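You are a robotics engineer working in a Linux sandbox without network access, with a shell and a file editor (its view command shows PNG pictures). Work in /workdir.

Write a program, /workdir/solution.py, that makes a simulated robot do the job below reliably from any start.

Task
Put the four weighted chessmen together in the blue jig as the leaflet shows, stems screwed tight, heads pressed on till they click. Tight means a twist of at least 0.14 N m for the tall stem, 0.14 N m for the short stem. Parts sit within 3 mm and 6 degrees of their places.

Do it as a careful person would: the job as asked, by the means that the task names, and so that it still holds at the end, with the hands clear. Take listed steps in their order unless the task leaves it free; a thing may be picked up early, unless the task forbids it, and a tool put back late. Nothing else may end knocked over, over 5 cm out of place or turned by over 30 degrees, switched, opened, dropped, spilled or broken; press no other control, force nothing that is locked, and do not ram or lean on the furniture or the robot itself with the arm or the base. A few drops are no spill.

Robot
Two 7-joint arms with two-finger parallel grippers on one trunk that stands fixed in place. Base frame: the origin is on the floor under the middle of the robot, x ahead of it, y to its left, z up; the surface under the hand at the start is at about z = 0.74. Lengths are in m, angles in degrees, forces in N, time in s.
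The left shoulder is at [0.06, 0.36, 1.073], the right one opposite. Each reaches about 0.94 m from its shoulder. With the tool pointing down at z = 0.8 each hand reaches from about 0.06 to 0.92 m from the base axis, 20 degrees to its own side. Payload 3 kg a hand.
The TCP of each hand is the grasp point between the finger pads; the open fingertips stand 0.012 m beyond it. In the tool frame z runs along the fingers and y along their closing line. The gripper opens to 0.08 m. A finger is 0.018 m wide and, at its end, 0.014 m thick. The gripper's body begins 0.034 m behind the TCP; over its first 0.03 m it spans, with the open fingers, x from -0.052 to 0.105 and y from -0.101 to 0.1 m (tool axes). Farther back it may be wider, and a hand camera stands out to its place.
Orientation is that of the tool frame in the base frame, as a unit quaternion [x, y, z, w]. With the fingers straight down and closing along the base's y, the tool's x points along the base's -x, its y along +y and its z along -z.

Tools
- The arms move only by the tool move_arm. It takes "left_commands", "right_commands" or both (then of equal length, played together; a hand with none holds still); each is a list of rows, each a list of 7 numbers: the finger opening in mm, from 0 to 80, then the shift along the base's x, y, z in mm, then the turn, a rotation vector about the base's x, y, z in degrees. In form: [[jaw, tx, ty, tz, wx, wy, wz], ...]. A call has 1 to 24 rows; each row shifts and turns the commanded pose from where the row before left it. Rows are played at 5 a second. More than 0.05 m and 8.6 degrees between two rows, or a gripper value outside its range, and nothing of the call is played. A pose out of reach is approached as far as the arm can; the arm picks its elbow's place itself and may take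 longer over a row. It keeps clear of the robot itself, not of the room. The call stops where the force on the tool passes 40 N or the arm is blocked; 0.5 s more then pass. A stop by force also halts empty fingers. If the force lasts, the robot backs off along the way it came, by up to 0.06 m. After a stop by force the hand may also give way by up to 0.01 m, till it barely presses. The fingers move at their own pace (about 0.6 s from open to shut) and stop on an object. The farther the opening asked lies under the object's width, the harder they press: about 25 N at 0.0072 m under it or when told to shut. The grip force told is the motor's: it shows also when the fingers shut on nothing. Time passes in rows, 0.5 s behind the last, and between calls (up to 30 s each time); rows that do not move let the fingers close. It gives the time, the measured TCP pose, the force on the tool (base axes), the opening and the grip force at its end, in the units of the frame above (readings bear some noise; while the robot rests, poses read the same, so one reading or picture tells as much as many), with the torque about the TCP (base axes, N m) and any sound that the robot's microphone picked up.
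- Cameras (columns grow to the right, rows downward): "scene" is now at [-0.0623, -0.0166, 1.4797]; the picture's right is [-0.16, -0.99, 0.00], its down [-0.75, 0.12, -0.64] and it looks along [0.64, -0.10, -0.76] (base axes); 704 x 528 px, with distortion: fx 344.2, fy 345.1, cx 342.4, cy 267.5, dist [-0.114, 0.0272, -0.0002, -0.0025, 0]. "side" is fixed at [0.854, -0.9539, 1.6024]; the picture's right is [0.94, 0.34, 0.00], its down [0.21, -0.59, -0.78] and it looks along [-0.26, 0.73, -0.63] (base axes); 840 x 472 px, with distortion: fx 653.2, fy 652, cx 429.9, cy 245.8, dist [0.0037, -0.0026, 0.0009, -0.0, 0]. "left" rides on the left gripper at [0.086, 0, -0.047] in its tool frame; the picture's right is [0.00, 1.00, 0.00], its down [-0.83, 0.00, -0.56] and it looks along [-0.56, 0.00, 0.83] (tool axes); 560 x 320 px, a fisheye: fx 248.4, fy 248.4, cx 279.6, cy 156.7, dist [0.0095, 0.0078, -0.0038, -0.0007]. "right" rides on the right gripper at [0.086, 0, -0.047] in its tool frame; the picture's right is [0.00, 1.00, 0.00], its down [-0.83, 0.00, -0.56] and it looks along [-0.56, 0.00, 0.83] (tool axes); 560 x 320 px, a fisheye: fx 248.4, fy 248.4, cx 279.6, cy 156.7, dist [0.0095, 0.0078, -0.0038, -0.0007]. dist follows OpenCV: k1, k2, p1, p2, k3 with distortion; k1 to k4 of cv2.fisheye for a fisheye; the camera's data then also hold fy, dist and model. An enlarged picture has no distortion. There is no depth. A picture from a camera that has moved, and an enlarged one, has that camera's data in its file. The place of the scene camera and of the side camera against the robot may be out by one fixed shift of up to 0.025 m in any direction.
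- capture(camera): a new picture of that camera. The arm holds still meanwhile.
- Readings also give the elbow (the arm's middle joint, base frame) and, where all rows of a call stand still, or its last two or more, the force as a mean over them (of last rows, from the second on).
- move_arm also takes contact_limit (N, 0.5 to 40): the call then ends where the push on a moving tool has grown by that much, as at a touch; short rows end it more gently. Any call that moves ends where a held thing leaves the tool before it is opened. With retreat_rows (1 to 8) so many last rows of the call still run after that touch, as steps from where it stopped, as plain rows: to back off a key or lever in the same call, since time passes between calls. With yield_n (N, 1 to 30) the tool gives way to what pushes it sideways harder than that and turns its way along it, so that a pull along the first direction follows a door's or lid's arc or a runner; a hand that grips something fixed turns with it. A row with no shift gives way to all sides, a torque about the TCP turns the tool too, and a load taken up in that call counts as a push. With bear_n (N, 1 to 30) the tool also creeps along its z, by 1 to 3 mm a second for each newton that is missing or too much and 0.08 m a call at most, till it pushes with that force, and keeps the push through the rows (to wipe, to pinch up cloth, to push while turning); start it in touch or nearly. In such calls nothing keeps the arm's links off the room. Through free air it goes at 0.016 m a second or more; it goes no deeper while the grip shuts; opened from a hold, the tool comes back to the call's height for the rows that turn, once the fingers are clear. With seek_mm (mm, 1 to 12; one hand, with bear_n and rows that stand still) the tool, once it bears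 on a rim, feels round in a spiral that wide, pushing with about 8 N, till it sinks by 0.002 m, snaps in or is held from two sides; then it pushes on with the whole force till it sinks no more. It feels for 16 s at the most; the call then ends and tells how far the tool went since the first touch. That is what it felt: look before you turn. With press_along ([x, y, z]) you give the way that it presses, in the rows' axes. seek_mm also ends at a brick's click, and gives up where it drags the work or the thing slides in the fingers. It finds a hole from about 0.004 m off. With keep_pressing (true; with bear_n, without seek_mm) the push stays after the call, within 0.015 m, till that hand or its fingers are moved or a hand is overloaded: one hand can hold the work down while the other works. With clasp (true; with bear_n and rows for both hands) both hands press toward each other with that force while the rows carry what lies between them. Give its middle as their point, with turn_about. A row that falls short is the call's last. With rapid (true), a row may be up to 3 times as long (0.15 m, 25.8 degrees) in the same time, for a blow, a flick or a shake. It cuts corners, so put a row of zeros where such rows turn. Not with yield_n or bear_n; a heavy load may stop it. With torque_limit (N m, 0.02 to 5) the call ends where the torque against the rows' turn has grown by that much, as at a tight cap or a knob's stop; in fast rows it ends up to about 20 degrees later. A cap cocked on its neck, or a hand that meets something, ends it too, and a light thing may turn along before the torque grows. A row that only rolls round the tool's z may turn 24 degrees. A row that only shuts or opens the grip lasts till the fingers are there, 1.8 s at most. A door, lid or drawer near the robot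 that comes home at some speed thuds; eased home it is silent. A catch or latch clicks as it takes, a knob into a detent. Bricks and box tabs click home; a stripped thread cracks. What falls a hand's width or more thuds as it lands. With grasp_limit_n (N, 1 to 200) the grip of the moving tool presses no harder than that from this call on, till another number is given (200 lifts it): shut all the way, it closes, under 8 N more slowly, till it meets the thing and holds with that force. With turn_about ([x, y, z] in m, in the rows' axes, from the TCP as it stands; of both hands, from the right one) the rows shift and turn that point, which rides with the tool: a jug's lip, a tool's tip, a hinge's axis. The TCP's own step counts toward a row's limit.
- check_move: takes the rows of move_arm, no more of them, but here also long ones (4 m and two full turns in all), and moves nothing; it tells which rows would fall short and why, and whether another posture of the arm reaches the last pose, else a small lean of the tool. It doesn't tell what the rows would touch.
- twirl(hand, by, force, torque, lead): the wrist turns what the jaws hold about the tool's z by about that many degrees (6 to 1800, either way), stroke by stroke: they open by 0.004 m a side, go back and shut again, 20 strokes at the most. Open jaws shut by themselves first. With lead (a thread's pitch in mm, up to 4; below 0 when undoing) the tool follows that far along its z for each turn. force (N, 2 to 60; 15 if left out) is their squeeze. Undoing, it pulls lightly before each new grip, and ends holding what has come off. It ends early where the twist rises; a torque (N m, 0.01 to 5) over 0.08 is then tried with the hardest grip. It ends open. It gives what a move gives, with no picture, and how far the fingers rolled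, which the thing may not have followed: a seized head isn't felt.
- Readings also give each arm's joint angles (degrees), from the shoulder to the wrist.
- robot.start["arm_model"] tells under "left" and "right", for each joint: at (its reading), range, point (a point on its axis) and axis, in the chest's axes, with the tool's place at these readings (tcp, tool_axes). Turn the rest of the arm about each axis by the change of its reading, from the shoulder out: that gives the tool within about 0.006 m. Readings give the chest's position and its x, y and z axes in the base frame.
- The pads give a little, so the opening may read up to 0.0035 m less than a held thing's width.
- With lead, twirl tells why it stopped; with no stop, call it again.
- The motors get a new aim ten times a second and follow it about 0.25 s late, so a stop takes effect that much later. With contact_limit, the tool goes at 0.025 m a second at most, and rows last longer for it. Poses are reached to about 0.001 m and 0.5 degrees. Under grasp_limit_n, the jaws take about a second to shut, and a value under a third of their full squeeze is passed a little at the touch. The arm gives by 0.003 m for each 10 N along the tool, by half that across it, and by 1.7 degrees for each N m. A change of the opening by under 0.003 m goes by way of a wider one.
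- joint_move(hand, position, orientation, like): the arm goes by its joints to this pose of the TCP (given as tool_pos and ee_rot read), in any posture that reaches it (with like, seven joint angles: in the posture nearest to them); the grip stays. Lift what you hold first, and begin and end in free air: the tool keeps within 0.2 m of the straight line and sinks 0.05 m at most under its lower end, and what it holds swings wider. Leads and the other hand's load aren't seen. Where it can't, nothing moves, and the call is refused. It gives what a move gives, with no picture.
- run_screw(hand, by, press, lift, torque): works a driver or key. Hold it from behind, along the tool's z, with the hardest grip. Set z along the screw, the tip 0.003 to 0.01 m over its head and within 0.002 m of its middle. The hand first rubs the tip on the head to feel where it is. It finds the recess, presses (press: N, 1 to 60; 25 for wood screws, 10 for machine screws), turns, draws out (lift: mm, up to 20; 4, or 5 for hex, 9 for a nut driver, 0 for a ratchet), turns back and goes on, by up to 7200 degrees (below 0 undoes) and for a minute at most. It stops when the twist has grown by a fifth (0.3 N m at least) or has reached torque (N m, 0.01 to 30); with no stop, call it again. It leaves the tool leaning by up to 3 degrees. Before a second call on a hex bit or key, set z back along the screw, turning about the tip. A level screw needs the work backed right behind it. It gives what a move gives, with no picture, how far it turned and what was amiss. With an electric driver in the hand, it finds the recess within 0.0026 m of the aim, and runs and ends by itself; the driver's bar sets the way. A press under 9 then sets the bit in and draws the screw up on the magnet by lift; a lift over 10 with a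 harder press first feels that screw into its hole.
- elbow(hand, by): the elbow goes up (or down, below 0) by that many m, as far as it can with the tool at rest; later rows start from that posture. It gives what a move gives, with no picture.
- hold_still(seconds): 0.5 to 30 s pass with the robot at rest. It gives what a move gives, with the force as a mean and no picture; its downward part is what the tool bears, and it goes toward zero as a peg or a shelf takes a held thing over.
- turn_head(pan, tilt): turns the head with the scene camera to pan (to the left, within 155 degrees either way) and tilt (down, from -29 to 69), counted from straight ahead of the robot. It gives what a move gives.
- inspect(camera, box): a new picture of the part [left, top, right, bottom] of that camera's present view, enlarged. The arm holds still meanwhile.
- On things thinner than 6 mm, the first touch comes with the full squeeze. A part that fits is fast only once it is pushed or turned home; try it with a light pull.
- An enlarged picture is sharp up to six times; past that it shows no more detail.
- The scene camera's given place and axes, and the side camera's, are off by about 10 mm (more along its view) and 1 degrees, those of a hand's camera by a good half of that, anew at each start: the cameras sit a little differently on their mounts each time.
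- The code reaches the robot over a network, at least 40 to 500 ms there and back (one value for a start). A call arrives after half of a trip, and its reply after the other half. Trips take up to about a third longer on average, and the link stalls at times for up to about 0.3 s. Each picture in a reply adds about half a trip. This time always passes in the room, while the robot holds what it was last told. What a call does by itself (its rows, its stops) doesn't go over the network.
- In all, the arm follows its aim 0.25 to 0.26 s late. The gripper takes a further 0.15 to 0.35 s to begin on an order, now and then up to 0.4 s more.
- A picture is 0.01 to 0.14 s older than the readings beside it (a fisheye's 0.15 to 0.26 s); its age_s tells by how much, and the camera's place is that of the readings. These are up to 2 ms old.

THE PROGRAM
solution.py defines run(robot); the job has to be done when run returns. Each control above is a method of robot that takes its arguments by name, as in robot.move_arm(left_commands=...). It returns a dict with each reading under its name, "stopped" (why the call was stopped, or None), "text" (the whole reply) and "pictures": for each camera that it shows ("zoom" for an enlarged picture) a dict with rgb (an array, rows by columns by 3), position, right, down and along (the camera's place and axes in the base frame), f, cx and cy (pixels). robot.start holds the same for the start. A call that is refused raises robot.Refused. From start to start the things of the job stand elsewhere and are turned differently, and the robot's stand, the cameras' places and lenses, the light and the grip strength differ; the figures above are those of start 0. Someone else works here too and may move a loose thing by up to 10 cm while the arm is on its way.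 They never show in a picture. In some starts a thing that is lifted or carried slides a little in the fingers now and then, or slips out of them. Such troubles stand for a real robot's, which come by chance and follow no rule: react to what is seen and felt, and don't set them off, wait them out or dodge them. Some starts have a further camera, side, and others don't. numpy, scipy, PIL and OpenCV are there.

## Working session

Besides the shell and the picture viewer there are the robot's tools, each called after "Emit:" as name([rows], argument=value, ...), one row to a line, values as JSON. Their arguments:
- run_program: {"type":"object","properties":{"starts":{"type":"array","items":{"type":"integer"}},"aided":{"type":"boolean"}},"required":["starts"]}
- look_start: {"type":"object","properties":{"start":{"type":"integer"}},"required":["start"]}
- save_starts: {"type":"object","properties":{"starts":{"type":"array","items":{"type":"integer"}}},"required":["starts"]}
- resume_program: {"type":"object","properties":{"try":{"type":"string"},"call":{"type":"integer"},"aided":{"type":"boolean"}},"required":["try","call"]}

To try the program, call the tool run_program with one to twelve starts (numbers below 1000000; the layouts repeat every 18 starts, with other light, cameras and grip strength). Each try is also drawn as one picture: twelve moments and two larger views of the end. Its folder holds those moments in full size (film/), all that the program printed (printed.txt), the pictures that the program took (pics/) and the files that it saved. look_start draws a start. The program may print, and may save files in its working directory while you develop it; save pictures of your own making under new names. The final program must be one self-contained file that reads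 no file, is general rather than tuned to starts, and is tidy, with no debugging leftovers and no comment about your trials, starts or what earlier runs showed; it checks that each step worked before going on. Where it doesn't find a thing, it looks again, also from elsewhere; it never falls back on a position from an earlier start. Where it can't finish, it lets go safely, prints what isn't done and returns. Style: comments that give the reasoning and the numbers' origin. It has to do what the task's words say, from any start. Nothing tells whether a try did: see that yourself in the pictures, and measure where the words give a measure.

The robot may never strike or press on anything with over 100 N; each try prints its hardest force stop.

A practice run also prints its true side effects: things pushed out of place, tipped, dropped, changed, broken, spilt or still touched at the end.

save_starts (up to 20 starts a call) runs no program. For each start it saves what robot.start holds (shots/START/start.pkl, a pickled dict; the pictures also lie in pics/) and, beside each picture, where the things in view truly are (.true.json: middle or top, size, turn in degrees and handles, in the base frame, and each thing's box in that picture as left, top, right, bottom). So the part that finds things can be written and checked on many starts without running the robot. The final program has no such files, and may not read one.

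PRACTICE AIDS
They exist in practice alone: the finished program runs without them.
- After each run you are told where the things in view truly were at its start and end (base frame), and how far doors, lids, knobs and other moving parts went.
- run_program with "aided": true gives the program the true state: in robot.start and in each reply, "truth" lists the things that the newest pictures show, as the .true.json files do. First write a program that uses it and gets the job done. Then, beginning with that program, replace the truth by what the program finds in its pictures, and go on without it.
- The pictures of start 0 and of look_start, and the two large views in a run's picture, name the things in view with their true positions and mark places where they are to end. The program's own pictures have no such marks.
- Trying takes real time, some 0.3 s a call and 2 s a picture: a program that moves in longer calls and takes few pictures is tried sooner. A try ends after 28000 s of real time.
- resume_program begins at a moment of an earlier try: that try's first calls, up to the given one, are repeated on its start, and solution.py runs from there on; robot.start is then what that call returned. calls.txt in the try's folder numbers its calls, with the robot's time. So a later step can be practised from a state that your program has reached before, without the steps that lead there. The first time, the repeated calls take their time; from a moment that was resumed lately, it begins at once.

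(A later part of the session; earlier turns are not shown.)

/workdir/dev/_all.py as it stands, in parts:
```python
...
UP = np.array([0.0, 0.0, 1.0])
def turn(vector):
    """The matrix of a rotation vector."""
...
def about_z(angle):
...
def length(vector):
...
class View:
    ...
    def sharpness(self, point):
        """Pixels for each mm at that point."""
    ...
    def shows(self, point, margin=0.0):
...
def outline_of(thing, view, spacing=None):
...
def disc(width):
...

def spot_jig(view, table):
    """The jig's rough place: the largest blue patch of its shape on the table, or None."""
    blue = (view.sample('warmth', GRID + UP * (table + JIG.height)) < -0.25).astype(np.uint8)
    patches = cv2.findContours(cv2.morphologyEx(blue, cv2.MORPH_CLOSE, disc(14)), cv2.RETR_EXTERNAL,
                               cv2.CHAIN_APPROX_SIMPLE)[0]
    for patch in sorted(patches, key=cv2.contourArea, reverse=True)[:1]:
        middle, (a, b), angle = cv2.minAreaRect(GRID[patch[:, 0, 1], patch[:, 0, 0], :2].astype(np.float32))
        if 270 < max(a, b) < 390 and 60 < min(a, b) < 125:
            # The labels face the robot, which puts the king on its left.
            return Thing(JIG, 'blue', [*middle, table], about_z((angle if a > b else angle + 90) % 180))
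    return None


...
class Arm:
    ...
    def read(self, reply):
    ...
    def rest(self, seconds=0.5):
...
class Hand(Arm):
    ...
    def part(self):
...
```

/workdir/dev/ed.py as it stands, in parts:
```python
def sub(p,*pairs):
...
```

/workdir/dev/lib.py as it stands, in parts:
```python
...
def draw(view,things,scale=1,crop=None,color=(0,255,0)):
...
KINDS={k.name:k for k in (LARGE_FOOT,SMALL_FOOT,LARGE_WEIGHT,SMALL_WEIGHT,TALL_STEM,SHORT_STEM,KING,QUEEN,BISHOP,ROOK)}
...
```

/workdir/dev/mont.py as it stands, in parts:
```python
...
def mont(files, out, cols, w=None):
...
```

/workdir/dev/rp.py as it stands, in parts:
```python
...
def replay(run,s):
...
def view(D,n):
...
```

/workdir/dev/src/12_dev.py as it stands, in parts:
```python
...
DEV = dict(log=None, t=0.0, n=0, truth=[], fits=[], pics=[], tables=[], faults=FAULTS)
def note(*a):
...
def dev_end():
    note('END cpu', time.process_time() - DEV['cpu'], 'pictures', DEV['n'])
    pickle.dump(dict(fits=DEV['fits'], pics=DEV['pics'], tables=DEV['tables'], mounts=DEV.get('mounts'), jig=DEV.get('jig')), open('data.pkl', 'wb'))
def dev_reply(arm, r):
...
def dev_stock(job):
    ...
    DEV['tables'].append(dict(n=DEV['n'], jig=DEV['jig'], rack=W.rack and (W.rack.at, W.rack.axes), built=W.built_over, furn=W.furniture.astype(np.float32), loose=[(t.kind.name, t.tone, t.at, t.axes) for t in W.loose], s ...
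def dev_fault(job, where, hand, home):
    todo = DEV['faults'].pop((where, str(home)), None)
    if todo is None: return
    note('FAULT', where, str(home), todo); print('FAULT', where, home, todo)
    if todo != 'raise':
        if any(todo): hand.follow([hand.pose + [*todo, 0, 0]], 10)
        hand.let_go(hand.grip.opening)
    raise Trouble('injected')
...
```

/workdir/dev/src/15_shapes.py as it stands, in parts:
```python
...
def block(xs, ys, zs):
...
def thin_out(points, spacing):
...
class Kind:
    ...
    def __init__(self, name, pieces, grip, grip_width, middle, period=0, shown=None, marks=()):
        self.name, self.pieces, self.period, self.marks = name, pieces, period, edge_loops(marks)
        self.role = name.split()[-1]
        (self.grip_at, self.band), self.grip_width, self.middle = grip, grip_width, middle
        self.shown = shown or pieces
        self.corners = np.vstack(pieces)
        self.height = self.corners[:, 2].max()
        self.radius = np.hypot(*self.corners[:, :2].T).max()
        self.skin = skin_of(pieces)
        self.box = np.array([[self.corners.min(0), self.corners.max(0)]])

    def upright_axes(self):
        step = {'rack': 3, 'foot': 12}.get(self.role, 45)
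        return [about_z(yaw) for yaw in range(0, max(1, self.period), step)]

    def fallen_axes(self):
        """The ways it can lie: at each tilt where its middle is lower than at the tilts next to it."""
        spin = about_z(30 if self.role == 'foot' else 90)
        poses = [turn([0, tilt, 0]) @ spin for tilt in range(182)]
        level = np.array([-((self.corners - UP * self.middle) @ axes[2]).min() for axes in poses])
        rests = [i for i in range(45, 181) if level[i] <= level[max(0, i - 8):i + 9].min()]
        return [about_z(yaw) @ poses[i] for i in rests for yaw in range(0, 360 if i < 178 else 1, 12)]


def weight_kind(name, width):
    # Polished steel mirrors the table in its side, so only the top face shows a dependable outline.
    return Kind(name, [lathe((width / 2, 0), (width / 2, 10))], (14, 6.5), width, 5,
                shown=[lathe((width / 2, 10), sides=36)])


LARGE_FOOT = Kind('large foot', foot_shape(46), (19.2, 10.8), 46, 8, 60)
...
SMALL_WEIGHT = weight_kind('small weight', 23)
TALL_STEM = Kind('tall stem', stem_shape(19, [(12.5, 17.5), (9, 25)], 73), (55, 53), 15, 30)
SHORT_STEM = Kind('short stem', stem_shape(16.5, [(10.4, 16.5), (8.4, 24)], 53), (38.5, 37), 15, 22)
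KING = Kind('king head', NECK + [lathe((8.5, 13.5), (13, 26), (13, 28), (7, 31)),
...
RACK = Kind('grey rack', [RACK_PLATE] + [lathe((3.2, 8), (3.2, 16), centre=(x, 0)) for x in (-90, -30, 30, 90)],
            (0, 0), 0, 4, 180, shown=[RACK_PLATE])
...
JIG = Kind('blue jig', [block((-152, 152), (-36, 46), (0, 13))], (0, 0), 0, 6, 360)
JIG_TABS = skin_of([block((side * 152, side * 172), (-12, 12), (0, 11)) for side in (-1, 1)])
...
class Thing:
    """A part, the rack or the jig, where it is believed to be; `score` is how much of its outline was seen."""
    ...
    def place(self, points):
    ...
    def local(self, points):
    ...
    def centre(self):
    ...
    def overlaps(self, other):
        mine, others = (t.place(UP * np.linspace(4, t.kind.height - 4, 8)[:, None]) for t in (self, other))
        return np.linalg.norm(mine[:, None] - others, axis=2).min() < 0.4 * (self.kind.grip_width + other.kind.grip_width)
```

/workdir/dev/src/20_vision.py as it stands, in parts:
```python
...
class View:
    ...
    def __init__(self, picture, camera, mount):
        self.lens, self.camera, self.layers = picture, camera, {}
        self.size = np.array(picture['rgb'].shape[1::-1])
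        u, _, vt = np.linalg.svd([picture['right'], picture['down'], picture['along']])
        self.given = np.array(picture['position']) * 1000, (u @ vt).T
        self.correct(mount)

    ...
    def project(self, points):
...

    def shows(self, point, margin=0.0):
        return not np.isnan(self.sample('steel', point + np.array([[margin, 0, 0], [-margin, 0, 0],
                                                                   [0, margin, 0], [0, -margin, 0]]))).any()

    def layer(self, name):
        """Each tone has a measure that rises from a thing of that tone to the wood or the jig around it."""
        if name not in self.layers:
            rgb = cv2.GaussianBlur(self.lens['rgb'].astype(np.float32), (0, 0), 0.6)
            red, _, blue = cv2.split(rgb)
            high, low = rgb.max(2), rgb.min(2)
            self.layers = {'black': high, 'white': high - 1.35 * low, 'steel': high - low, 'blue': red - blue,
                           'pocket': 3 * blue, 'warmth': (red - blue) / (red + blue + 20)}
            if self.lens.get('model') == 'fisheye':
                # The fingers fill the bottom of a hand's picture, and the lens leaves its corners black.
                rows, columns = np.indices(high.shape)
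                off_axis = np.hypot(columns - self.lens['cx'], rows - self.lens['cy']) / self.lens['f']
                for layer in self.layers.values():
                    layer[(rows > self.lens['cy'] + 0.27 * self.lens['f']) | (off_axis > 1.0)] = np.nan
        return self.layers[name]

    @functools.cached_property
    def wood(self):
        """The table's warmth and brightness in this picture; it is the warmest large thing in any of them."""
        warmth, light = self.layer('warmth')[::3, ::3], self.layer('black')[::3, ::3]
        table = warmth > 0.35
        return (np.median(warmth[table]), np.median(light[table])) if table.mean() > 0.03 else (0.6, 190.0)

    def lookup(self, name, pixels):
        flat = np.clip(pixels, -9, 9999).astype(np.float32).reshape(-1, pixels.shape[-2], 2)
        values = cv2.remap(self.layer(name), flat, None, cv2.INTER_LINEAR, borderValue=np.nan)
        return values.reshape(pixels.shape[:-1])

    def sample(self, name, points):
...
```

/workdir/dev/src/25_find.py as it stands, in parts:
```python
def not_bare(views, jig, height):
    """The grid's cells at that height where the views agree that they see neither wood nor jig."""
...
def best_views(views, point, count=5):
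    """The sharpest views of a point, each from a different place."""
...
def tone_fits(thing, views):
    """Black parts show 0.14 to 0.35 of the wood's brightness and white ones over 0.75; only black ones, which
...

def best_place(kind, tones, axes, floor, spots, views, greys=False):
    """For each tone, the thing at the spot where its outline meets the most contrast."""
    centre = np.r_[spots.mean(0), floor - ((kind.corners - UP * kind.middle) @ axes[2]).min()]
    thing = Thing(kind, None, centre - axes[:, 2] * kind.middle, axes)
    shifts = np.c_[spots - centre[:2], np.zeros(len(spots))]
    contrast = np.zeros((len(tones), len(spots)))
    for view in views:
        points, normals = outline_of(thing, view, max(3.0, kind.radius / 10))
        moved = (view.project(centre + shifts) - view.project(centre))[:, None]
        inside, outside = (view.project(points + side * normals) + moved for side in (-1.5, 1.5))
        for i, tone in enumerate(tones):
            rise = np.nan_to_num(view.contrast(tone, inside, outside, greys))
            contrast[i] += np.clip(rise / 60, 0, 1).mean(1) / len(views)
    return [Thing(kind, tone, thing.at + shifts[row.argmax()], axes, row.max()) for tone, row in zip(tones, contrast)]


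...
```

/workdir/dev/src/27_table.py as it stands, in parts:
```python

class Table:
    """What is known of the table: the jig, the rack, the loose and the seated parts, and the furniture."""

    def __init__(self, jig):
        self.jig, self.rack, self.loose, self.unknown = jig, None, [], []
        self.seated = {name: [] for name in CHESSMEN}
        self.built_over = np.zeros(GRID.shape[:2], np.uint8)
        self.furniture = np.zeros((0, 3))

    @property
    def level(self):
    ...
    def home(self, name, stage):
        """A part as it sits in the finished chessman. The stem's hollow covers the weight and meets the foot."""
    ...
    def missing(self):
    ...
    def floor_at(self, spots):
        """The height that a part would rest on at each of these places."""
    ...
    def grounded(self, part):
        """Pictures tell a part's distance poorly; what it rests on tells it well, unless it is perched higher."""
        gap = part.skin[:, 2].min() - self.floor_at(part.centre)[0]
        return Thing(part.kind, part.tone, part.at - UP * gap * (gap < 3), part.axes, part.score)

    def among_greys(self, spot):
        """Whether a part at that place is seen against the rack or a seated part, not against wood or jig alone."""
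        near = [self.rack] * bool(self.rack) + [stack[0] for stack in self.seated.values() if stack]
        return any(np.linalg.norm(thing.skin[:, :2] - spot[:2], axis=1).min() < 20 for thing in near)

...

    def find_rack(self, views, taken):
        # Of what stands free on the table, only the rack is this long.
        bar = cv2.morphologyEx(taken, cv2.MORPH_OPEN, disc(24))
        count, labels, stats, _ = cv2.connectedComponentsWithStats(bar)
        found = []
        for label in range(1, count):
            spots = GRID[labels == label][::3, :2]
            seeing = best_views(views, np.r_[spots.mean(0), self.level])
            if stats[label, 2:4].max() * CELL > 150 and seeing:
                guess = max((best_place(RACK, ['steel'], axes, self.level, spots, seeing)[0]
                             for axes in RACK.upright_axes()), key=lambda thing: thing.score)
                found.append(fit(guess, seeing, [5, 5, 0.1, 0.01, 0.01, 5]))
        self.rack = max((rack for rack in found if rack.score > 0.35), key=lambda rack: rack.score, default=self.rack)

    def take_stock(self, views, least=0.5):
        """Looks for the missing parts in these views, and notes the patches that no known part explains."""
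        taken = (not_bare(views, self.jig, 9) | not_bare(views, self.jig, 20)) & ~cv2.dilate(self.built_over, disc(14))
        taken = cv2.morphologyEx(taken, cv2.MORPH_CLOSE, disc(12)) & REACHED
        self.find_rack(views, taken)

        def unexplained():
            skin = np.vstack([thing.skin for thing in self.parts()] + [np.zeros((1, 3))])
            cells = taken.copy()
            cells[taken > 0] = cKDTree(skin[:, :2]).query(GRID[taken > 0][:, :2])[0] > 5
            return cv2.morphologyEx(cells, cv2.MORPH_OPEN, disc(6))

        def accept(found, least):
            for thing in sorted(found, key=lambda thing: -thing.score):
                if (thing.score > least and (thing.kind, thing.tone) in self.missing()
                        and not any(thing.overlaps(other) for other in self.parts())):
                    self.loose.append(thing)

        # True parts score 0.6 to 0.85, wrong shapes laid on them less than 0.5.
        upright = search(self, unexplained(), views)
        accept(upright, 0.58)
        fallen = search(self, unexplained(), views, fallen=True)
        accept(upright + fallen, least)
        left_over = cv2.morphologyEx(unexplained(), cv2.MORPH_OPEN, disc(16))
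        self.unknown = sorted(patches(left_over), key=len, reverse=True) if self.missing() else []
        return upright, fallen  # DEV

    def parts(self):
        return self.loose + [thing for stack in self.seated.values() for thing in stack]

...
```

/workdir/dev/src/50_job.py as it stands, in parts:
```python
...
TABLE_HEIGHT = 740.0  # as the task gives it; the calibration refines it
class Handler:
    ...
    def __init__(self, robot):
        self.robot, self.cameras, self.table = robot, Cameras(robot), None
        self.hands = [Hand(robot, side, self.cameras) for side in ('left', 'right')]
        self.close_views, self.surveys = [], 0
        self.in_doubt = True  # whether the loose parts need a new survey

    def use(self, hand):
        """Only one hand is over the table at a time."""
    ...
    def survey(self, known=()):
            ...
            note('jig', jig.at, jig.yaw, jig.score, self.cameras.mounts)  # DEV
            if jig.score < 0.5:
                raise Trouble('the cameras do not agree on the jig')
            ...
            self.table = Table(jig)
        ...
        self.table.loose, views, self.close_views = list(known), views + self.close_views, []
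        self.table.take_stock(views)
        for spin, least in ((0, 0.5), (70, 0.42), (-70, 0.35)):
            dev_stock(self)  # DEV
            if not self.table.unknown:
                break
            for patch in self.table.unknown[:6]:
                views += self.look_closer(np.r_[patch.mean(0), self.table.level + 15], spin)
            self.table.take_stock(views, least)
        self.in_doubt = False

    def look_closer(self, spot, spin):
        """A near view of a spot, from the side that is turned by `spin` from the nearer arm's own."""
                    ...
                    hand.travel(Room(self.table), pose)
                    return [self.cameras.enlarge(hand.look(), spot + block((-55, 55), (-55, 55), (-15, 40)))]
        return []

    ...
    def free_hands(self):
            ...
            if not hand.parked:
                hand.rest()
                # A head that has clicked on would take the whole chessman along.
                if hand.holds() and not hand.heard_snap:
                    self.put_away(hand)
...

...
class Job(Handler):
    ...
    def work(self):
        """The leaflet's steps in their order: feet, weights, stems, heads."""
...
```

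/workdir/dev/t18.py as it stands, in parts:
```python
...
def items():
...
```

```bash
cd /workdir/data/014; grep -h -A2 "pressed to" 1/log.txt 12/log.txt | grep -v "^--" | cut -c1-130 | head -40; grep -h "^ *[0-9.]* final\|turn error\|END" 1/log.txt 12/log.txt | cut -c1-160; grep -h "at home" */log.txt | awk '{k=$5" "$6; s=$10; if(!(k in lo)||s<lo[k])lo[k]=s; n[k]++; t[k]+=s} END{for(k in lo) print k, n[k], lo[k], t[k]/n[k]}'
```

```text
1775.1 pressed to -0.7 True
1777.3   . r [ 693.6 -214.3  834.1   45.     0.1] F [-0.6 -0.2 -0.7] Tz -0.02 o 41.3 q [  8. 104. -27.] 
1778.7   . r [ 692.7 -215.3  856.    45.     0.2] F [-0.5  0.3 -0.6] Tz 0.03 o 41.3 q [  9. 105. -28.] 
1874.4 pressed to -0.79 True
1876.7   . r [ 693.8 -137.6  834.1    0.1    0.3] F [ 0.2 -0.6 -0.6] Tz 0.01 o 35.1 q [ 1. 99. 20.] 
1878.1   . r [ 692.3 -137.6  855.2    0.1   -0.1] F [-0.3  0.5  0.7] Tz 0.01 o 35.1 q [ 1. 99. 20.] 
1961.3 pressed to -0.2 True
1963.2   . r [694.5 -60.4 859.2 105.   -0.3] F [ 0.7 -0.3 -0.3] Tz 0.05 o 43.2 q [ 22.  90. -68.] 
1964.5   . r [693.9 -62.3 882.  105.   -0.1] F [ 1.1 -0.2 -0.4] Tz 0.02 o 43.2 q [ 22.  90. -69.] 
2023.9 pressed to -0.3 True
2026.1   . l [695.2  13.3 859.9 -90.2   0.2] F [ 0.  -0.5  0.3] Tz 0.01 o 41.4 q [  8.  83. -58.] 
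2027.5   . l [695.3  14.3 880.2 -90.2   0.2] F [ 0.   0.1 -0.5] Tz 0.01 o 41.4 q [  8.  83. -58.] 
1743.7 pressed to -0.6 True
1745.7   . l [ 695.3  -65.1  833.9 -119.9   -0.1] F [ 0.2 -0.4 -0.2] Tz -0.01 o 41.0 q [ 23.  66. -76.] 
1747.1   . l [ 694.6  -64.6  853.7 -119.9   -0. ] F [ 0.5 -0.2 -0.2] Tz -0.01 o 41.0 q [ 23.  66. -76.] 
1808.3 pressed to -0.7 True
1810.5   . l [694.7  11.6 834.3 -75.    0.6] F [ 0.5 -0.4 -0.6] Tz -0.01 o 35.1 q [ 15.  83. -39.] 
1811.8   . l [693.5  10.9 857.  -75.    0.4] F [0.1 0.1 0.3] Tz 0.01 o 35.1 q [ 16.  83. -39.] 
1889.3 pressed to -0.2 True
1891.5   . r [695.8  89.8 862.   90.    0.4] F [0.7 0.1 0.3] Tz 0.0 o 43.1 q [ 15.  60. -49.] 
1893.0   . r [694.7  87.8 879.8  89.8   0.1] F [ 0.5 -0.4 -0.1] Tz -0.01 o 43.1 q [ 15.  60. -49.] 
1924.0 pressed to 0.14 False
1941.0   . r [694.   90.3 860.9 120.3  -0.1] F [-1.5 -2.9  8.8] Tz -0.05 o 26.2 q [ 19.  60. -78.] ['the right tool went since the
1941.0 pressed to 0.45 False
1942.2   . r [694.1  90.5 860.9 120.6  -0.1] F [-1.5 -3.5  9.2] Tz -0.03 o 26.2 q [ 19.  60. -78.] 
1942.2 in hand black queen head pic 212 score 0.66 moved [0. 0. 0.] [0. 0. 0.] true-found [-0.2  1.  -1.9] yaw 0 tilt 1
2106.8 pressed to 0.4 True
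2108.6   . l [ 694.4  163.1  859.4 -120.1    0. ] F [ 0.8  0.  -1.2] Tz 0.01 o 40.5 q [ 30. 100. -88.] 
2110.0   . l [ 694.4  163.2  882.1 -120.1    0.2] F [ 0.4 -1.   0.2] Tz 0.0 o 40.5 q [ 31. 100. -89.] 
1785.8 turn error -1.17 0.74
1885.0 turn error 104.83 0.72
1910.7 turn error 0.83 0.79
1970.4 turn error -2.17 0.84
2033.3 turn error -0.17 0.75
2039.8 final black rook head pic 229 score 0.74 moved [ 0.6 -0.3 -0.3] [ 0.1 -0.  -0. ] true-found [ 0.4  0.5 -0.5] yaw 1 tilt 0
2039.8 final white bishop head pic 230 score 0.56 moved [ 0.6 -0.7  0.5] [ 0.2 -0.1 -0. ] true-found [ 0.2  0.8 -1.3] yaw 179 tilt 3
2039.8 final black queen head pic 231 score 0.7 moved [ 0.4 -0.1  0.3] [0.1 0.  0. ] true-found [ 0.2  0.3 -1.6] yaw 3 tilt 0
2039.8 final white king head pic 232 score 0.78 moved [-0.5 -0.3  0.2] [0.5 1.1 0. ] true-found [ 0.8  0.4 -1. ] yaw 0 tilt 1
2039.8 END cpu 178.81 pictures 232
1753.9 turn error 1.07 0.7
1818.7 turn error -106.93 0.5
1850.5 turn error 2.07 0.74
1951.8 turn error 1.07 0.78
2115.9 turn error 2.07 0.58
2121.7 final black rook head pic 251 score 0.75 moved [ 0.2 -0.3 -0.2] [-0.2  0.   0. ] true-found [-0.7  0.6 -0.8] yaw 0 tilt 1
2121.7 final white bishop head pic 252 score 0.62 moved [-0.8 -0.2  0.1] [ 0.3  0.5 -0. ] true-found [ 0.3  0.5 -1.1] yaw 180 tilt 2
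2121.7 final black queen head pic 253 score 0.75 moved [0.2 0.2 0.2] [ 0.4  0.1 -0. ] true-found [-0.6  0.1 -1.7] yaw 0 tilt 1
2121.7 final white king head pic 254 score 0.77 moved [-0.4 -0.3  0.1] [-0.5  0.7 -0. ] true-found [ 0.1  0.6 -1.1] yaw -2 tilt 1
2121.7 END cpu 221.4 pictures 254
bishop head 8 0.63 0.685
large weight 12 0.66 0.8575
queen head 5 0.63 0.672
tall stem 13 0.07 0.313846
small foot 15 0.58 0.626
king head 4 0.79 0.795
short stem 15 0.09 0.625333
rook head 4 0.73 0.7475
small weight 12 0.48 0.798333
large foot 13 0.61 0.650769
```

```bash
cd /workdir/dev; cat > t30.py <<'EOF'
from rp import *
ims=[]
for s,spot in (('5',(623,82,752)),('17',(531,89,755))):
    D=replay('014',s); spot=np.array(spot,float); k=0
    for n,p in enumerate(D['pics'],1):
        if p['t']>(336 if s=='5' else 228) and p['camera']!='scene' and p.get('model')!='fisheye':
            v=view(D,n)
            if v.shows(spot,25) and v.sharpness(spot)>2 and k<4 and all(length(v.eye-e)>5 for e in D.setdefault('e',[])):
                D['e'].append(v.eye); k+=1; print(s,n,v.sharpness(spot)); ims.append(cv2.resize(draw(v,[],1,(spot,50)),(300,300)))
mont(ims,'/workdir/pics/a.png',4)
EOF
OMP_NUM_THREADS=1 python3 t30.py
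```

```text
5 93 2.9344008425725434
5 101 2.3568365616156766
5 105 2.7902266286723365
5 117 3.3110689074850392
17 68 6.141996462706382
17 95 6.420846943665376
17 122 2.904521294927165
17 134 2.7943535451783403
```

View /workdir/pics/a.png

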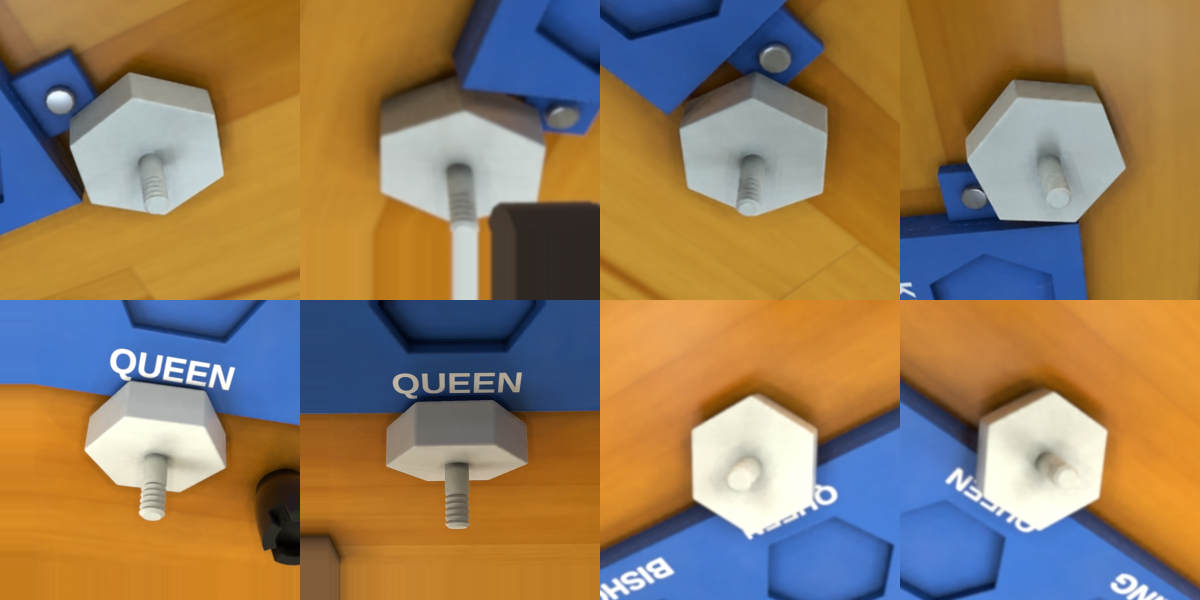

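```bash
cd /workdir/dev; rm -rf src_v2; cp -r src src_v2; cat ed.py; cat > e1.py <<'EOF'
from ed import sub
# --- shapes
sub('15_shapes.py', """        self.box = np.array([[self.corners.min(0), self.corners.max(0)]])
""", """        self.box = np.array([[self.corners.min(0), self.corners.max(0)]])
        self.faces = [ConvexHull(piece).equations for piece in pieces]
        lattice = block(*[np.arange(low + 1.5, high, 3) for low, high in self.box[0].T])
        self.core = lattice[self.contains(lattice)]

    def contains(self, points):
        return np.any([(points @ faces[:, :3].T + faces[:, 3]).max(1) < 0 for faces in self.faces], axis=0)
""", """        return [about_z(yaw) @ poses[i] for i in rests for yaw in range(0, 360 if i < 178 else 1, 12)]
""", """        return [about_z(yaw) @ poses[i] for i in rests for yaw in range(0, 360 if i < 178 else 1, 12)]

    def any_axes(self):
        \"\"\"All ways it can be turned, 15 to 20 degrees apart. A weight is the same either way up.\"\"\"
        spins = (0, 20, 40) if self.role == 'foot' else (0,)
        return [about_z(heading) @ turn([0, tilt, 0]) @ about_z(spin) for spin in spins
                for tilt in range(0, 91 if self.role == 'weight' else 181, 15)
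                for heading in np.linspace(0, 360, max(1, round(20 * math.sin(math.radians(tilt)))), endpoint=False)]
""", """        mine, others = (t.place(UP * np.linspace(4, t.kind.height - 4, 8)[:, None]) for t in (self, other))
        return np.linalg.norm(mine[:, None] - others, axis=2).min() < 0.4 * (self.kind.grip_width + other.kind.grip_width)
""", """        \"\"\"Whether the two share more of their room than a weight does with the stud in its hole (12 %).\"\"\"
        return length(self.centre - other.centre) < 80 and any(
            a.kind.contains(a.local(b.place(b.kind.core))).mean() > 0.18 for a, b in ((self, other), (other, self)))
""", "73), (55, 53), 15, 30)", "73), (53, 51), 15, 30)", "53), (38.5, 37), 15, 22)", "53), (38, 36.5), 15, 22)")
# --- vision
sub('20_vision.py', "self.lens, self.camera, self.layers = picture, camera, {}", "self.lens, self.camera = picture, camera",
"""    def shows(self, point, margin=0.0):
        return not np.isnan(self.sample('steel', point + np.array([[margin, 0, 0], [-margin, 0, 0],
                                                                   [0, margin, 0], [0, -margin, 0]]))).any()

    def layer(self, name):
        \"\"\"Each tone has a measure that rises from a thing of that tone to the wood or the jig around it.\"\"\"
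        if name not in self.layers:
            rgb = cv2.GaussianBlur(self.lens['rgb'].astype(np.float32), (0, 0), 0.6)
            red, _, blue = cv2.split(rgb)
            high, low = rgb.max(2), rgb.min(2)
            self.layers = {'black': high, 'white': high - 1.35 * low, 'steel': high - low, 'blue': red - blue,
                           'pocket': 3 * blue, 'warmth': (red - blue) / (red + blue + 20)}
            if self.lens.get('model') == 'fisheye':
                # The fingers fill the bottom of a hand's picture, and the lens leaves its corners black.
                rows, columns = np.indices(high.shape)
                off_axis = np.hypot(columns - self.lens['cx'], rows - self.lens['cy']) / self.lens['f']
                for layer in self.layers.values():
                    layer[(rows > self.lens['cy'] + 0.27 * self.lens['f']) | (off_axis > 1.0)] = np.nan
        return self.layers[name]
""", """    def usable(self, columns, rows):
        inside = (columns >= 0) & (rows >= 0) & (columns <= self.size[0] - 1) & (rows <= self.size[1] - 1)
        if self.lens.get('model') != 'fisheye':
            return inside
        # The fingers fill the bottom of a hand's picture, and the lens leaves its corners black.
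        right, down = (columns - self.lens['cx']) / self.lens['f'], (rows - self.lens['cy']) / self.lens['f']
        return inside & (down < 0.27) & (np.hypot(right, down) < 1.0)

    def shows(self, point, margin=0.0):
        around = margin * np.array([[1, 0, 0], [-1, 0, 0], [0, 1, 0], [0, -1, 0]])
        return self.usable(*self.project(point + around).T).all()

    @functools.lru_cache(maxsize=8)
    def layers(self):
        \"\"\"Each tone has a measure that rises from a thing of that tone to the wood or the jig around it.\"\"\"
        rgb = cv2.GaussianBlur(self.lens['rgb'].astype(np.float32), (0, 0), 0.6)
        rgb[~self.usable(*np.ogrid[:self.size[1], :self.size[0]][::-1])] = np.nan
        red, green, blue = cv2.split(rgb)
        high, low = np.maximum(np.maximum(red, green), blue), np.minimum(np.minimum(red, green), blue)
        return {'black': high, 'white': high - 1.35 * low, 'steel': high - low, 'blue': red - blue,
                'pocket': 3 * blue, 'warmth': (red - blue) / (red + blue + 20)}
""", "self.layer('warmth')[::3, ::3], self.layer('black')[::3, ::3]", "self.layers()['warmth'][::3, ::3], self.layers()['black'][::3, ::3]",
"cv2.remap(self.layer(name), flat", "cv2.remap(self.layers()[name], flat")
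EOF
python3 e1.py; grep -n "layer(" src/*.py; cat t7.py; cat mock.py
```

```text
def sub(p,*pairs):
    s=open('/workdir/dev/src/'+p).read()
    for a,b in zip(pairs[::2],pairs[1::2]):
        assert s.count(a)==1,(p,a,s.count(a))
        s=s.replace(a,b)
    open('/workdir/dev/src/'+p,'w').write(s)
from lib import *
import time,pickle
np.set_printoptions(suppress=True,precision=2,linewidth=200)
cal=pickle.load(open('/workdir/data/cal012.pkl','rb'))
ims=[]
for s in (map(int,sys.argv[1:]) if sys.argv[1:] else STARTS):
    D=load(s); at,ax,mounts=cal[s][:3]; V=views_of(D,mounts); T=true_things(D['truth'],V)
    use=[v for k,v in V.items() if k.startswith('tile') or k[-5:-1]=='_sur' or k=='scene']
    t=time.time(); W=Table(Thing(JIG,'blue',at,ax)); W.map_furniture(use,V['scene']); t1=time.time()-t
    up,fa=W.take_stock(use)
    print(s,'%.1f %.1fs'%(t1,time.time()-t),len(W.furniture),'rack',W.rack and (W.rack.at.round(),round(W.rack.yaw),round(W.rack.score,2)),'missing',[(k.name,t) for k,t in W.missing()])
    line=[]
    for t in T:
        m=[f for f in W.loose if f.kind is t.kind and f.tone==t.tone and length((f.centre-t.centre)[:2])<12]
        rivals=[f for f in up+fa if (f.kind is not t.kind or f.tone!=t.tone) and length((f.centre-t.centre)[:2])<25]
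        r=max([f.score for f in rivals],default=0)
        if not m: print('   MISS',t,t.at,[(str(f),round(f.score,2),round(f.tilt)) for f in up+fa if length((f.centre-t.centre)[:2])<25])
        elif m[0].score<0.6 or m[0].score-r<0.15 or length((m[0].at-t.at)[:2])>2.5 or m[0].tilt>3: print('   weak',t,t.at,m[0].at-t.at,round(m[0].score,2),'rival',round(r,2),'tilt',round(m[0].tilt),t.true_tilt,round(bearing(m[0].axes[:,2])))
    far=[f for f in up+fa if min(length((f.centre-t.centre)[:2]) for t in T)>25]
    print('   best ghost',[(str(f),f.at.round(),round(f.score,2)) for f in sorted(far,key=lambda f:-f.score)[:1]])
    im=np.zeros(GRID.shape[:2]+(3,),np.uint8); im[...,0]=W.built_over*120
    P=W.obstacles(); P=P[np.argsort(P[:,2])]; ij=((P[:,:2]-GRID[0,0,:2])/CELL).round().astype(int); ok=(ij>=0).all(1)&(ij<im.shape[:2]).all(1)
    im[ij[ok,0],ij[ok,1],1]=np.clip(80+(P[ok,2]-740)*2,0,255); ims.append(im[::-1,::-1].copy())
mont(ims,'../pics/a.png',3,640)
from lib import *
import _all,pickle,time
TB=pickle.load(open('/workdir/data/tables.pkl','rb'))
def table_of(s):
    d=TB[s]; W=Table(Thing(JIG,'blue',*d['jig'])); W.rack=Thing(RACK,'steel',*d['rack']); W.built_over=d['built']; W.furniture=d['furn']
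    W.loose=[Thing(KINDS[k],t,a,x) for k,t,a,x in d['loose']]; return W
class Mock:
    def __init__(s,start):
        s.start=start; s.state={k:v for k,v in start.items() if k.startswith(('left_','right_'))}; s.t=0; s.arms={h:Arm(s,h) for h in ('left','right')}; s.bad=0
    def put(s,h,at,axes):
        s.state[h+'_tool_pos']=at/1000; s.state[h+'_ee_rot']=Rotation.from_matrix(axes).as_quat()
        q=s.arms[h].posture(np.r_[at,yaw_of(axes),lean_of(axes[2])],bend=28,spare_roll=0)
        if q is None: s.bad+=1; print('   unreachable',h,at,yaw_of(axes),lean_of(axes[2]))
        else: s.state[h+'_joint angles']=q
    def reply(s): return dict(s.state,stopped=None,text='',time_s=s.t)
    def move_arm(s,left_commands=None,right_commands=None,**k):
        h='left' if left_commands else 'right'; at=np.array(s.state[h+'_tool_pos'])*1000; axes=Rotation.from_quat(s.state[h+'_ee_rot']).as_matrix()
        for r in left_commands or right_commands:
            assert length(r[1:4])<=50 and (length(r[4:])<=8.6 or length(r[4:6])<1e-6),r
            at=at+r[1:4]; axes=turn(r[4:])@axes; s.t+=0.2
        s.t+=0.8; s.state[h+'_opening']=(r[0] or s.width)/1000; s.put(h,at,axes); return s.reply()
    def joint_move(s,hand,position,orientation,like): s.put(hand,np.array(position)*1000,Rotation.from_quat(orientation).as_matrix()); s.t+=3; return s.reply()
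    def hold_still(s,seconds): s.t+=seconds; return s.reply()
class MJ(Job):
    def check_unmoved(s,*a): pass
    def look_in_hand(s,h): return False
    def locate(s,part,grip):
        hand=grip.hand; s.look_at(part,grip)
        if hand.at[2]-grip.pose[2]>105 and s.verbose: print('    high look',part,(hand.at[2]-grip.pose[2]).round())
        return s.table.grounded(part)
    def grasp(s,part,grip):
        s.robot.width=grip.width-1; super().grasp(part,grip)
    def set_down(s,hand,target):
        super().set_down(hand,target); p=s.table.loose[-1]; grip=hand.grip; s.relays+=1
        if s.verbose: print('  relay',p,hand.side,grip.pose,'cost',round(grip.cost),'->',hand.pose,p.at,round(p.tilt))
Hand.look=lambda s,t=None:(None,None)
def job_of(s,verbose=True):
    R=Mock(pickle.load(open(f'/workdir/shots/{s}/start.pkl','rb'))); J=MJ(R); J.table=table_of(s); J.cameras.capture=lambda c:None; J.use(None); J.verbose=verbose; J.relays=0
    return J
def one(J,name,stage):
    home=J.table.home(name,stage)
    h=J.fetch(home); g=h.grip; pose=J.carry(h,home,True); h.descend(pose); h.let_go(g.opening)
    h.go_to_height(h.at[2]+30); m=h.middle_yaw(home.at)
    for spin in (0,90,180): J.look_at(home,Grip(h,home,m+wrap(np.clip(pose[3]-m,-120,120)+spin,270),0))
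    J.table.seated[name].append(home)
    return h.side[0]+str(round(g.cost))
def go(s):
    J=job_of(s); t=time.process_time(); print('start',s); costs=[]
    for stage in range(4):
        for name in CHESSMEN:
            try: costs.append(one(J,name,stage))
            except Trouble as e: print('  TROUBLE',name,stage,e); J.table.seated[name].append(J.table.home(name,stage)); [setattr(h,'held',None) for h in J.hands]
    print('  ',' '.join(costs),'sim',round(J.robot.t),'cpu',round(time.process_time()-t),flush=True)
if __name__=='__main__':
    for s in (map(int,sys.argv[1:]) if sys.argv[1:] else STARTS): go(s)
```

```bash
cd /workdir/dev; cat > e2.py <<'EOF'
from ed import sub
s=open('src/25_find.py').read()
s=s[:s.index('def best_place(')]+'''def best_place(kind, tones, axes, centres, views, greys=False, leeway=1.5):
    """For each tone, the thing at that of the centres where its outline meets the most contrast."""
    middle = centres.mean(0)
    thing = Thing(kind, None, middle - axes[:, 2] * kind.middle, axes)
    contrast = np.zeros((len(tones), len(centres)))
    for view in views:
        points, normals = outline_of(thing, view, max(3.0, kind.radius / 10))
        moved = (view.project(centres) - view.project(middle))[:, None]
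        inside, outside = (view.project(points + side * normals) + moved for side in (-leeway, leeway))
        for i, tone in enumerate(tones):
            rise = np.nan_to_num(view.contrast(tone, inside, outside, greys))
            contrast[i] += np.clip(rise / 60, 0, 1).mean(1) / len(views)
    return [Thing(kind, tone, thing.at + centres[row.argmax()] - middle, axes, row.max())
            for tone, row in zip(tones, contrast)]


def patches(cells):
    """The places of the cells in each connected patch; long patches come in pieces of 70 mm at most."""
    count, labels = cv2.connectedComponents(cells)
    for label in range(1, count):
        spots = GRID[labels == label][:, :2]
        size = np.ptp(spots, axis=0) + 1
        piece = (spots - spots.min(0)) // (size / np.ceil(size / 70))
        for index in np.unique(piece, axis=0):
            yield spots[(piece == index).all(1)]


def best_first(things):
    return sorted(things, key=lambda thing: -thing.score)


def search_flat(table, spots, views, fallen=False):
    """The best fits at these spots for the missing parts, standing or fallen over on level ground."""
    wanted, floors, guesses = table.missing(), table.floor_at(spots), []
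    seeing = best_views(views, np.r_[spots.mean(0), floors.min() + 15])
    for kind in dict.fromkeys(kind for kind, _ in wanted) if seeing else ():
        tones = sorted({tone for k, tone in wanted if k is kind})
        tried = [guess for axes in (kind.fallen_axes() if fallen else kind.upright_axes())
                 for guess in best_place(kind, tones, axes, np.c_[spots, floors + kind.rest_height(axes)],
                                         seeing[:4], greys=table.among_greys(spots.mean(0)))]
        for tone in tones:
            guesses += best_first(guess for guess in tried if guess.tone == tone)[:1 + fallen]
    guesses = [guess for guess in best_first(guesses) if guess.score > 0.3 and tone_fits(guess, seeing)]
    found = []
    for guess in guesses[:3]:
        slack = [3, 3, 1.5, 8, 8, 20] if fallen else [3, 3, 0.7, 0.3, 0.3, 20 if guess.kind.period else 0.1]
        found.append(table.grounded(fit(guess, seeing, slack, greys=table.among_greys(guess.centre))))
    return found


def search_askew(table, spots, views):
    """The best fits at these spots for the missing parts, turned any way and resting on whatever is there."""
    relief, found = table.relief(), []
    seeing = best_views(views, np.r_[spots.mean(0), table.level + 15])
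    for kind, tone in dict.fromkeys(table.missing()) if seeing else ():
        skin, guesses = thin_out(kind.skin, 5) - UP * kind.middle, []
        for axes in kind.any_axes():
            points = skin @ axes.T
            heights = (relief[cell_of(spots[:, None] + points[:, :2])] - points[:, 2]).max(1)
            guesses += best_place(kind, [tone], axes, np.c_[spots, heights], seeing[:3],
                                  greys=table.among_greys(spots.mean(0)), leeway=3)
        found += [fit(guess, seeing, [3, 3, 3, 10, 10, 15], (6, 4, 2.5, 1.5, 1), greys=table.among_greys(guess.centre))
                  for guess in best_first(guesses)[:12]]
    return [table.grounded(thing) for thing in found if tone_fits(thing, seeing)]
'''
open('src/25_find.py','w').write(s)
sub('25_find.py', '''def spot_jig(''', '''def cell_of(points):
    cells = np.clip(np.rint((points[..., :2] - GRID[0, 0, :2]) / CELL), 0, np.array(GRID.shape[:2]) - 1).astype(int)
    return cells[..., 0], cells[..., 1]


def spot_jig(''')
sub('15_shapes.py', '''    def upright_axes(self):''', '''    def rest_height(self, axes):
        """How high its centre of mass is over level ground."""
        return -((self.corners - UP * self.middle) @ axes[2]).min()

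    def upright_axes(self):''', "level = np.array([-((self.corners - UP * self.middle) @ axes[2]).min() for axes in poses])", "level = np.array([self.rest_height(axes) for axes in poses])")
s=open('src/27_table.py').read()
a,b=s.index('    def take_stock('),s.index('    def parts(self)')
s=s[:a]+'''    def unexplained(self, width):
        """The patches at least that wide which are neither bare nor covered by a known part."""
        skin = np.vstack([thing.skin for thing in self.parts()] + [np.zeros((1, 3))])
        cells = self.taken.copy()
        cells[self.taken > 0] = cKDTree(skin[:, :2]).query(GRID[self.taken > 0][:, :2])[0] > 5
        return list(patches(cv2.morphologyEx(cells, cv2.MORPH_OPEN, disc(width)))) if self.missing() else []

    def accept(self, found, least):
        for thing in best_first(found):
            if (thing.score > least and (thing.kind, thing.tone) in self.missing()
                    and not any(thing.overlaps(other) for other in self.parts())):
                self.loose.append(thing)

    def take_stock(self, views):
        """Finds the rack and the parts that plainly stand upright in these views of the whole table."""
        taken = (not_bare(views, self.jig, 9) | not_bare(views, self.jig, 20)) & ~cv2.dilate(self.built_over, disc(14))
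        self.taken = cv2.morphologyEx(taken, cv2.MORPH_CLOSE, disc(12)) & REACHED
        self.find_rack(views)
        found = [thing for spots in self.unexplained(6) for thing in search_flat(self, spots, views)]
        self.accept(found, CLEAR_FIT)
        return found

    def suspects(self, near):
        """Where the missing parts may be, the likeliest place first: in a patch that nothing explains, else on
        the rack or among the seated parts. `near` is where the hand was at work."""
        places = [(spots.mean(0), 150 * self.among_greys(spots.mean(0), 3)) for spots in self.unexplained(14)]
        places += [(stack[0].at[:2], 150) for stack in self.seated.values() if stack]
        return [spot for spot, _ in sorted(places, key=lambda place: place[1] + length(place[0] - near[:2]) / 2)]

    def examine(self, spot, views):
        """Searches round a spot for the missing parts in any pose; returns the fits, also the doubtful ones."""
        spots = spot + block(np.arange(-40, 41, CELL), np.arange(-40, 41, CELL), [0])[:, :2]
        found = search_flat(self, spots, views) + search_flat(self, spots, views, fallen=True)
        self.accept(found, 0.72)
        found += search_askew(self, spots.reshape(41, 41, 2)[::2, ::2].reshape(-1, 2), views)
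        self.accept(found, CLEAR_FIT)
        return found

    def relief(self):
        """The height in each cell of the grid of what a dropped part may come to rest on."""
        height = self.floor_at(GRID.reshape(-1, 3)).reshape(GRID.shape[:2])
        points = np.vstack([thing.skin for thing in self.parts()] + [self.jig.place(JIG_TABS) - 4 * UP])
        np.maximum.at(height, cell_of(points), points[:, 2])
        return cv2.erode(cv2.dilate(height, np.ones((2, 2))), np.ones((3, 3)))

'''+s[b:]
open('src/27_table.py','w').write(s)
sub('27_table.py', '''

class Table:''', '''

# The right shape in the right place fits with 0.6 to 0.9 of its outline, a wrong one with less than 0.55.
CLEAR_FIT = 0.6


class Table:''', "        self.built_over = np.zeros(GRID.shape[:2], np.uint8)\n", "        self.built_over = self.taken = np.zeros(GRID.shape[:2], np.uint8)\n",
"gap * (gap < 3)", "gap * (abs(gap) < 3)", "def among_greys(self, spot):", "def among_greys(self, spot, within=20):", "axis=1).min() < 20 for thing in near", "axis=1).min() < within for thing in near",
"def find_rack(self, views, taken):", "def find_rack(self, views):", "bar = cv2.morphologyEx(taken,", "bar = cv2.morphologyEx(self.taken,",
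"""            spots = GRID[labels == label][::3, :2]
            seeing = best_views(views, np.r_[spots.mean(0), self.level])""", """            centres = GRID[labels == label][::3] + UP * (self.level + RACK.middle)
            seeing = best_views(views, centres.mean(0))""", "axes, self.level, spots, seeing)", "axes, centres, seeing)")
sub('50_job.py', '''        self.table.take_stock(views)
        for spin, least in ((0, 0.5), (70, 0.42), (-70, 0.35)):
            dev_stock(self)  # DEV
            if not self.table.unknown:
                break
            for patch in self.table.unknown[:6]:
                views += self.look_closer(np.r_[patch.mean(0), self.table.level + 15], spin)
            self.table.take_stock(views, least)
        self.in_doubt = False
''', '''        self.look_for_the_rest(views, self.table.take_stock(views))
        self.in_doubt = False

    def look_for_the_rest(self, views, fits):
        """Looks from three sides at each place where a missing part may be; at last it takes doubtful fits too."""
        table, examined = self.table, []
        for _ in range(12):
            dev_stock(self)  # DEV
            table.unknown = table.unexplained(14)
            spots = [spot for spot in table.suspects(self.last_at_work)
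                     if all(length(spot - other) > 20 for other in examined)]
            if not table.missing() or not spots:
                break
            examined.append(spots[0])
            near = [view for spin in (0, 100, -100)
                    for view in self.look_closer(np.r_[spots[0], table.level + 15], spin)]
            fits += table.examine(spots[0], near + views)
            dev_examined(self, spots[0], len(near), fits)  # DEV
        table.accept(fits, 0.4)
        table.unknown = table.unexplained(14)
        dev_stock(self)  # DEV
''', "spot + block((-55, 55), (-55, 55), (-15, 40))", "spot + block((-60, 60), (-60, 60), (-15, 30))",
"        self.in_doubt = True  # whether the loose parts need a new survey\n", "        self.in_doubt = True  # whether the loose parts need a new survey\n        self.last_at_work = np.array([600.0, 0, TABLE_HEIGHT])\n",
"""                hand.rest()
                # A head""", """                hand.rest()
                self.last_at_work = hand.at
                # A head""")
sub('12_dev.py', "def dev_fault(", """def dev_examined(job, spot, count, fits):
    near = best_first(f for f in fits if length(f.centre[:2] - spot) < 60)[:1]
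    T = [t for t in DEV['truth'] if near and t['name'].replace('steel ', '') == near[0].kind.name]
    t = min(T, key=lambda t: length(np.array(t['centre']) * 1000 - near[0].centre), default=None)
    note('examined', spot, 'pic', DEV['n'], count, *[f'{f} {f.centre} tilt {f.tilt:.0f} score {f.score:.2f}' for f in near], *(['true-found', np.array(t['centre']) * 1000 - near[0].place(UP * near[0].kind.height / 2), 'tilt', t['tilt']] if t else []))
    DEV.setdefault('exams', []).append(dict(spot=spot, n=DEV['n'], count=count, table=len(DEV['tables']) - 1))
def dev_fault(""", "tables=DEV['tables'], ", "tables=DEV['tables'], exams=DEV.get('exams', []), ")
EOF
python3 e2.py; cat > t31.py <<'EOF'
from rp import *
import time
def table_from(d):
    W=Table(Thing(JIG,'blue',*d['jig'])); W.rack=d['rack'] and Thing(RACK,'steel',*d['rack']); W.built_over=d['built']; W.furniture=d['furn']
    W.loose=[Thing(KINDS[k],t,a,x) for k,t,a,x in d['loose']]
    for name,c in d['seated'].items(): W.seated[name]=[W.home(name,i) for i in range(c)]
    return W
if __name__=='__main__':
  ims=[]
  for s,spot,ns,ti in (('5',(623,82),(93,105,117),3),('17',(538,87),(122,134,68),4)):
    D=replay('014',s); W=table_from(D['tables'][ti]); print([(k.name,t) for k,t in W.missing()])
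    V=[view(D,n) for n in ns]; t=time.time(); F=W.examine(np.array(spot,float),V); print(time.time()-t)
    for f in best_first(F): print('  ',f,f.place(UP*17),round(f.tilt),round(f.score,2))
    ims+=[cv2.resize(draw(v,best_first(F)[:1],1,(np.r_[spot,755],50)),(300,300)) for v in V]
  mont(ims,'/workdir/pics/a.png',3)
EOF
OMP_NUM_THREADS=1 python3 t31.py
```

```text
[('large foot', 'white')]Traceback (most recent call last):
  File "/workdir/dev/e2.py", line 69, in <module>
    sub('25_find.py', '''def spot_jig(''', '''def cell_of(points):
    ~~~^^^^^^^^^^^^^^^^^^^^^^^^^^^^^^^^^^^^^^^^^^^^^^^^^^^^^^^^^^^
        cells = np.clip(np.rint((points[..., :2] - GRID[0, 0, :2]) / CELL), 0, np.array(GRID.shape[:2]) - 1).astype(int)
        ^^^^^^^^^^^^^^^^^^^^^^^^^^^^^^^^^^^^^^^^^^^^^^^^^^^^^^^^^^^^^^^^^^^^^^^^^^^^^^^^^^^^^^^^^^^^^^^^^^^^^^^^^^^^^^^^
    ...<2 lines>...
    
    
    def spot_jig(''')
    ^^^^^^^^^^^^^^^^^
  File "/workdir/dev/ed.py", line 4, in sub
    assert s.count(a)==1,(p,a,s.count(a))
           ^^^^^^^^^^^^^
AssertionError: ('25_find.py', 'def spot_jig(', 0)
Traceback (most recent call last):
  File "/workdir/dev/t31.py", line 12, in <module>
    V=[view(D,n) for n in ns]; t=time.time(); F=W.examine(np.array(spot,float),V); print(time.time()-t)
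                                                ^^^^^^^^^
AttributeError: 'Table' object has no attribute 'examine'
```

```bash
cd /workdir/dev; head -5 src/25_find.py; grep -n "def spot_jig" src/*; python3 - <<'EOF'
s=open('e2.py').read()
a=s.index("s=open('src/25_find.py').read()"); b=s.index("sub('25_find.py', '''def spot_jig(")
s=s[:a]+s[b:].replace("sub('25_find.py', '''def spot_jig(","sub('20_vision.py', '''def spot_jig(")
exec(s)
EOF
OMP_NUM_THREADS=1 python3 t31.py
```

```text
def not_bare(views, jig, height):
    """The grid's cells at that height where the views agree that they see neither wood nor jig."""
    seen, bare = np.zeros(GRID.shape[:2]), np.zeros(GRID.shape[:2])
src/20_vision.py:301:def spot_jig(view, table):
[('large foot', 'white')]
12.462820053100586
   white large foot [622.8  82.5 762.1] 10 0.75
   white large foot [622.8  82.6 762.1] 10 0.75
   white large foot [622.8  82.5 762. ] 10 0.75
   white large foot [622.8  82.5 762. ] 10 0.75
   white large foot [622.8  82.5 762.1] 10 0.75
   white large foot [622.8  82.6 761.6] 10 0.75
   white large foot [622.8  82.6 761.6] 10 0.75
   white large foot [622.8  82.6 762. ] 10 0.75
   white large foot [622.8  82.6 762. ] 10 0.74
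   white large foot [622.8  82.5 762. ] 10 0.74
   white large foot [622.9  82.4 762. ] 10 0.74
   white large foot [621.6  81.1 758.2] 0 0.3
   white large foot [625.3  79.9 751.7] 141 0.25
   white large foot [622.6  77.5 756.5] 139 0.22
   white large foot [621.4  81.3 762.4] 11 0.21
[('small foot', 'white')]
8.244077920913696
   white small foot [531.   87.7 764.9] 25 0.68
   white small foot [531.   87.7 764.9] 25 0.68
   white small foot [531.   87.7 764.9] 25 0.68
   white small foot [531.   87.7 764.9] 25 0.68
   white small foot [531.   87.5 764.7] 25 0.68
   white small foot [531.   87.7 764.9] 25 0.66
   white small foot [537.9  84.6 749.3] 150 0.49
   white small foot [532.   89.3 764.5] 19 0.45
   white small foot [533.7  88.1 766.2] 12 0.44
   white small foot [532.6  89.2 767.6] 17 0.41
   white small foot [534.2  86.7 766.5] 12 0.4
   white small foot [535.8  82.5 755.1] 129 0.34
   white small foot [537.4  82.5 755.1] 129 0.29
   white small foot [532.6  87.7 765.4] 22 0.24
   white small foot [539.  85. 758.] 0 0.21
```

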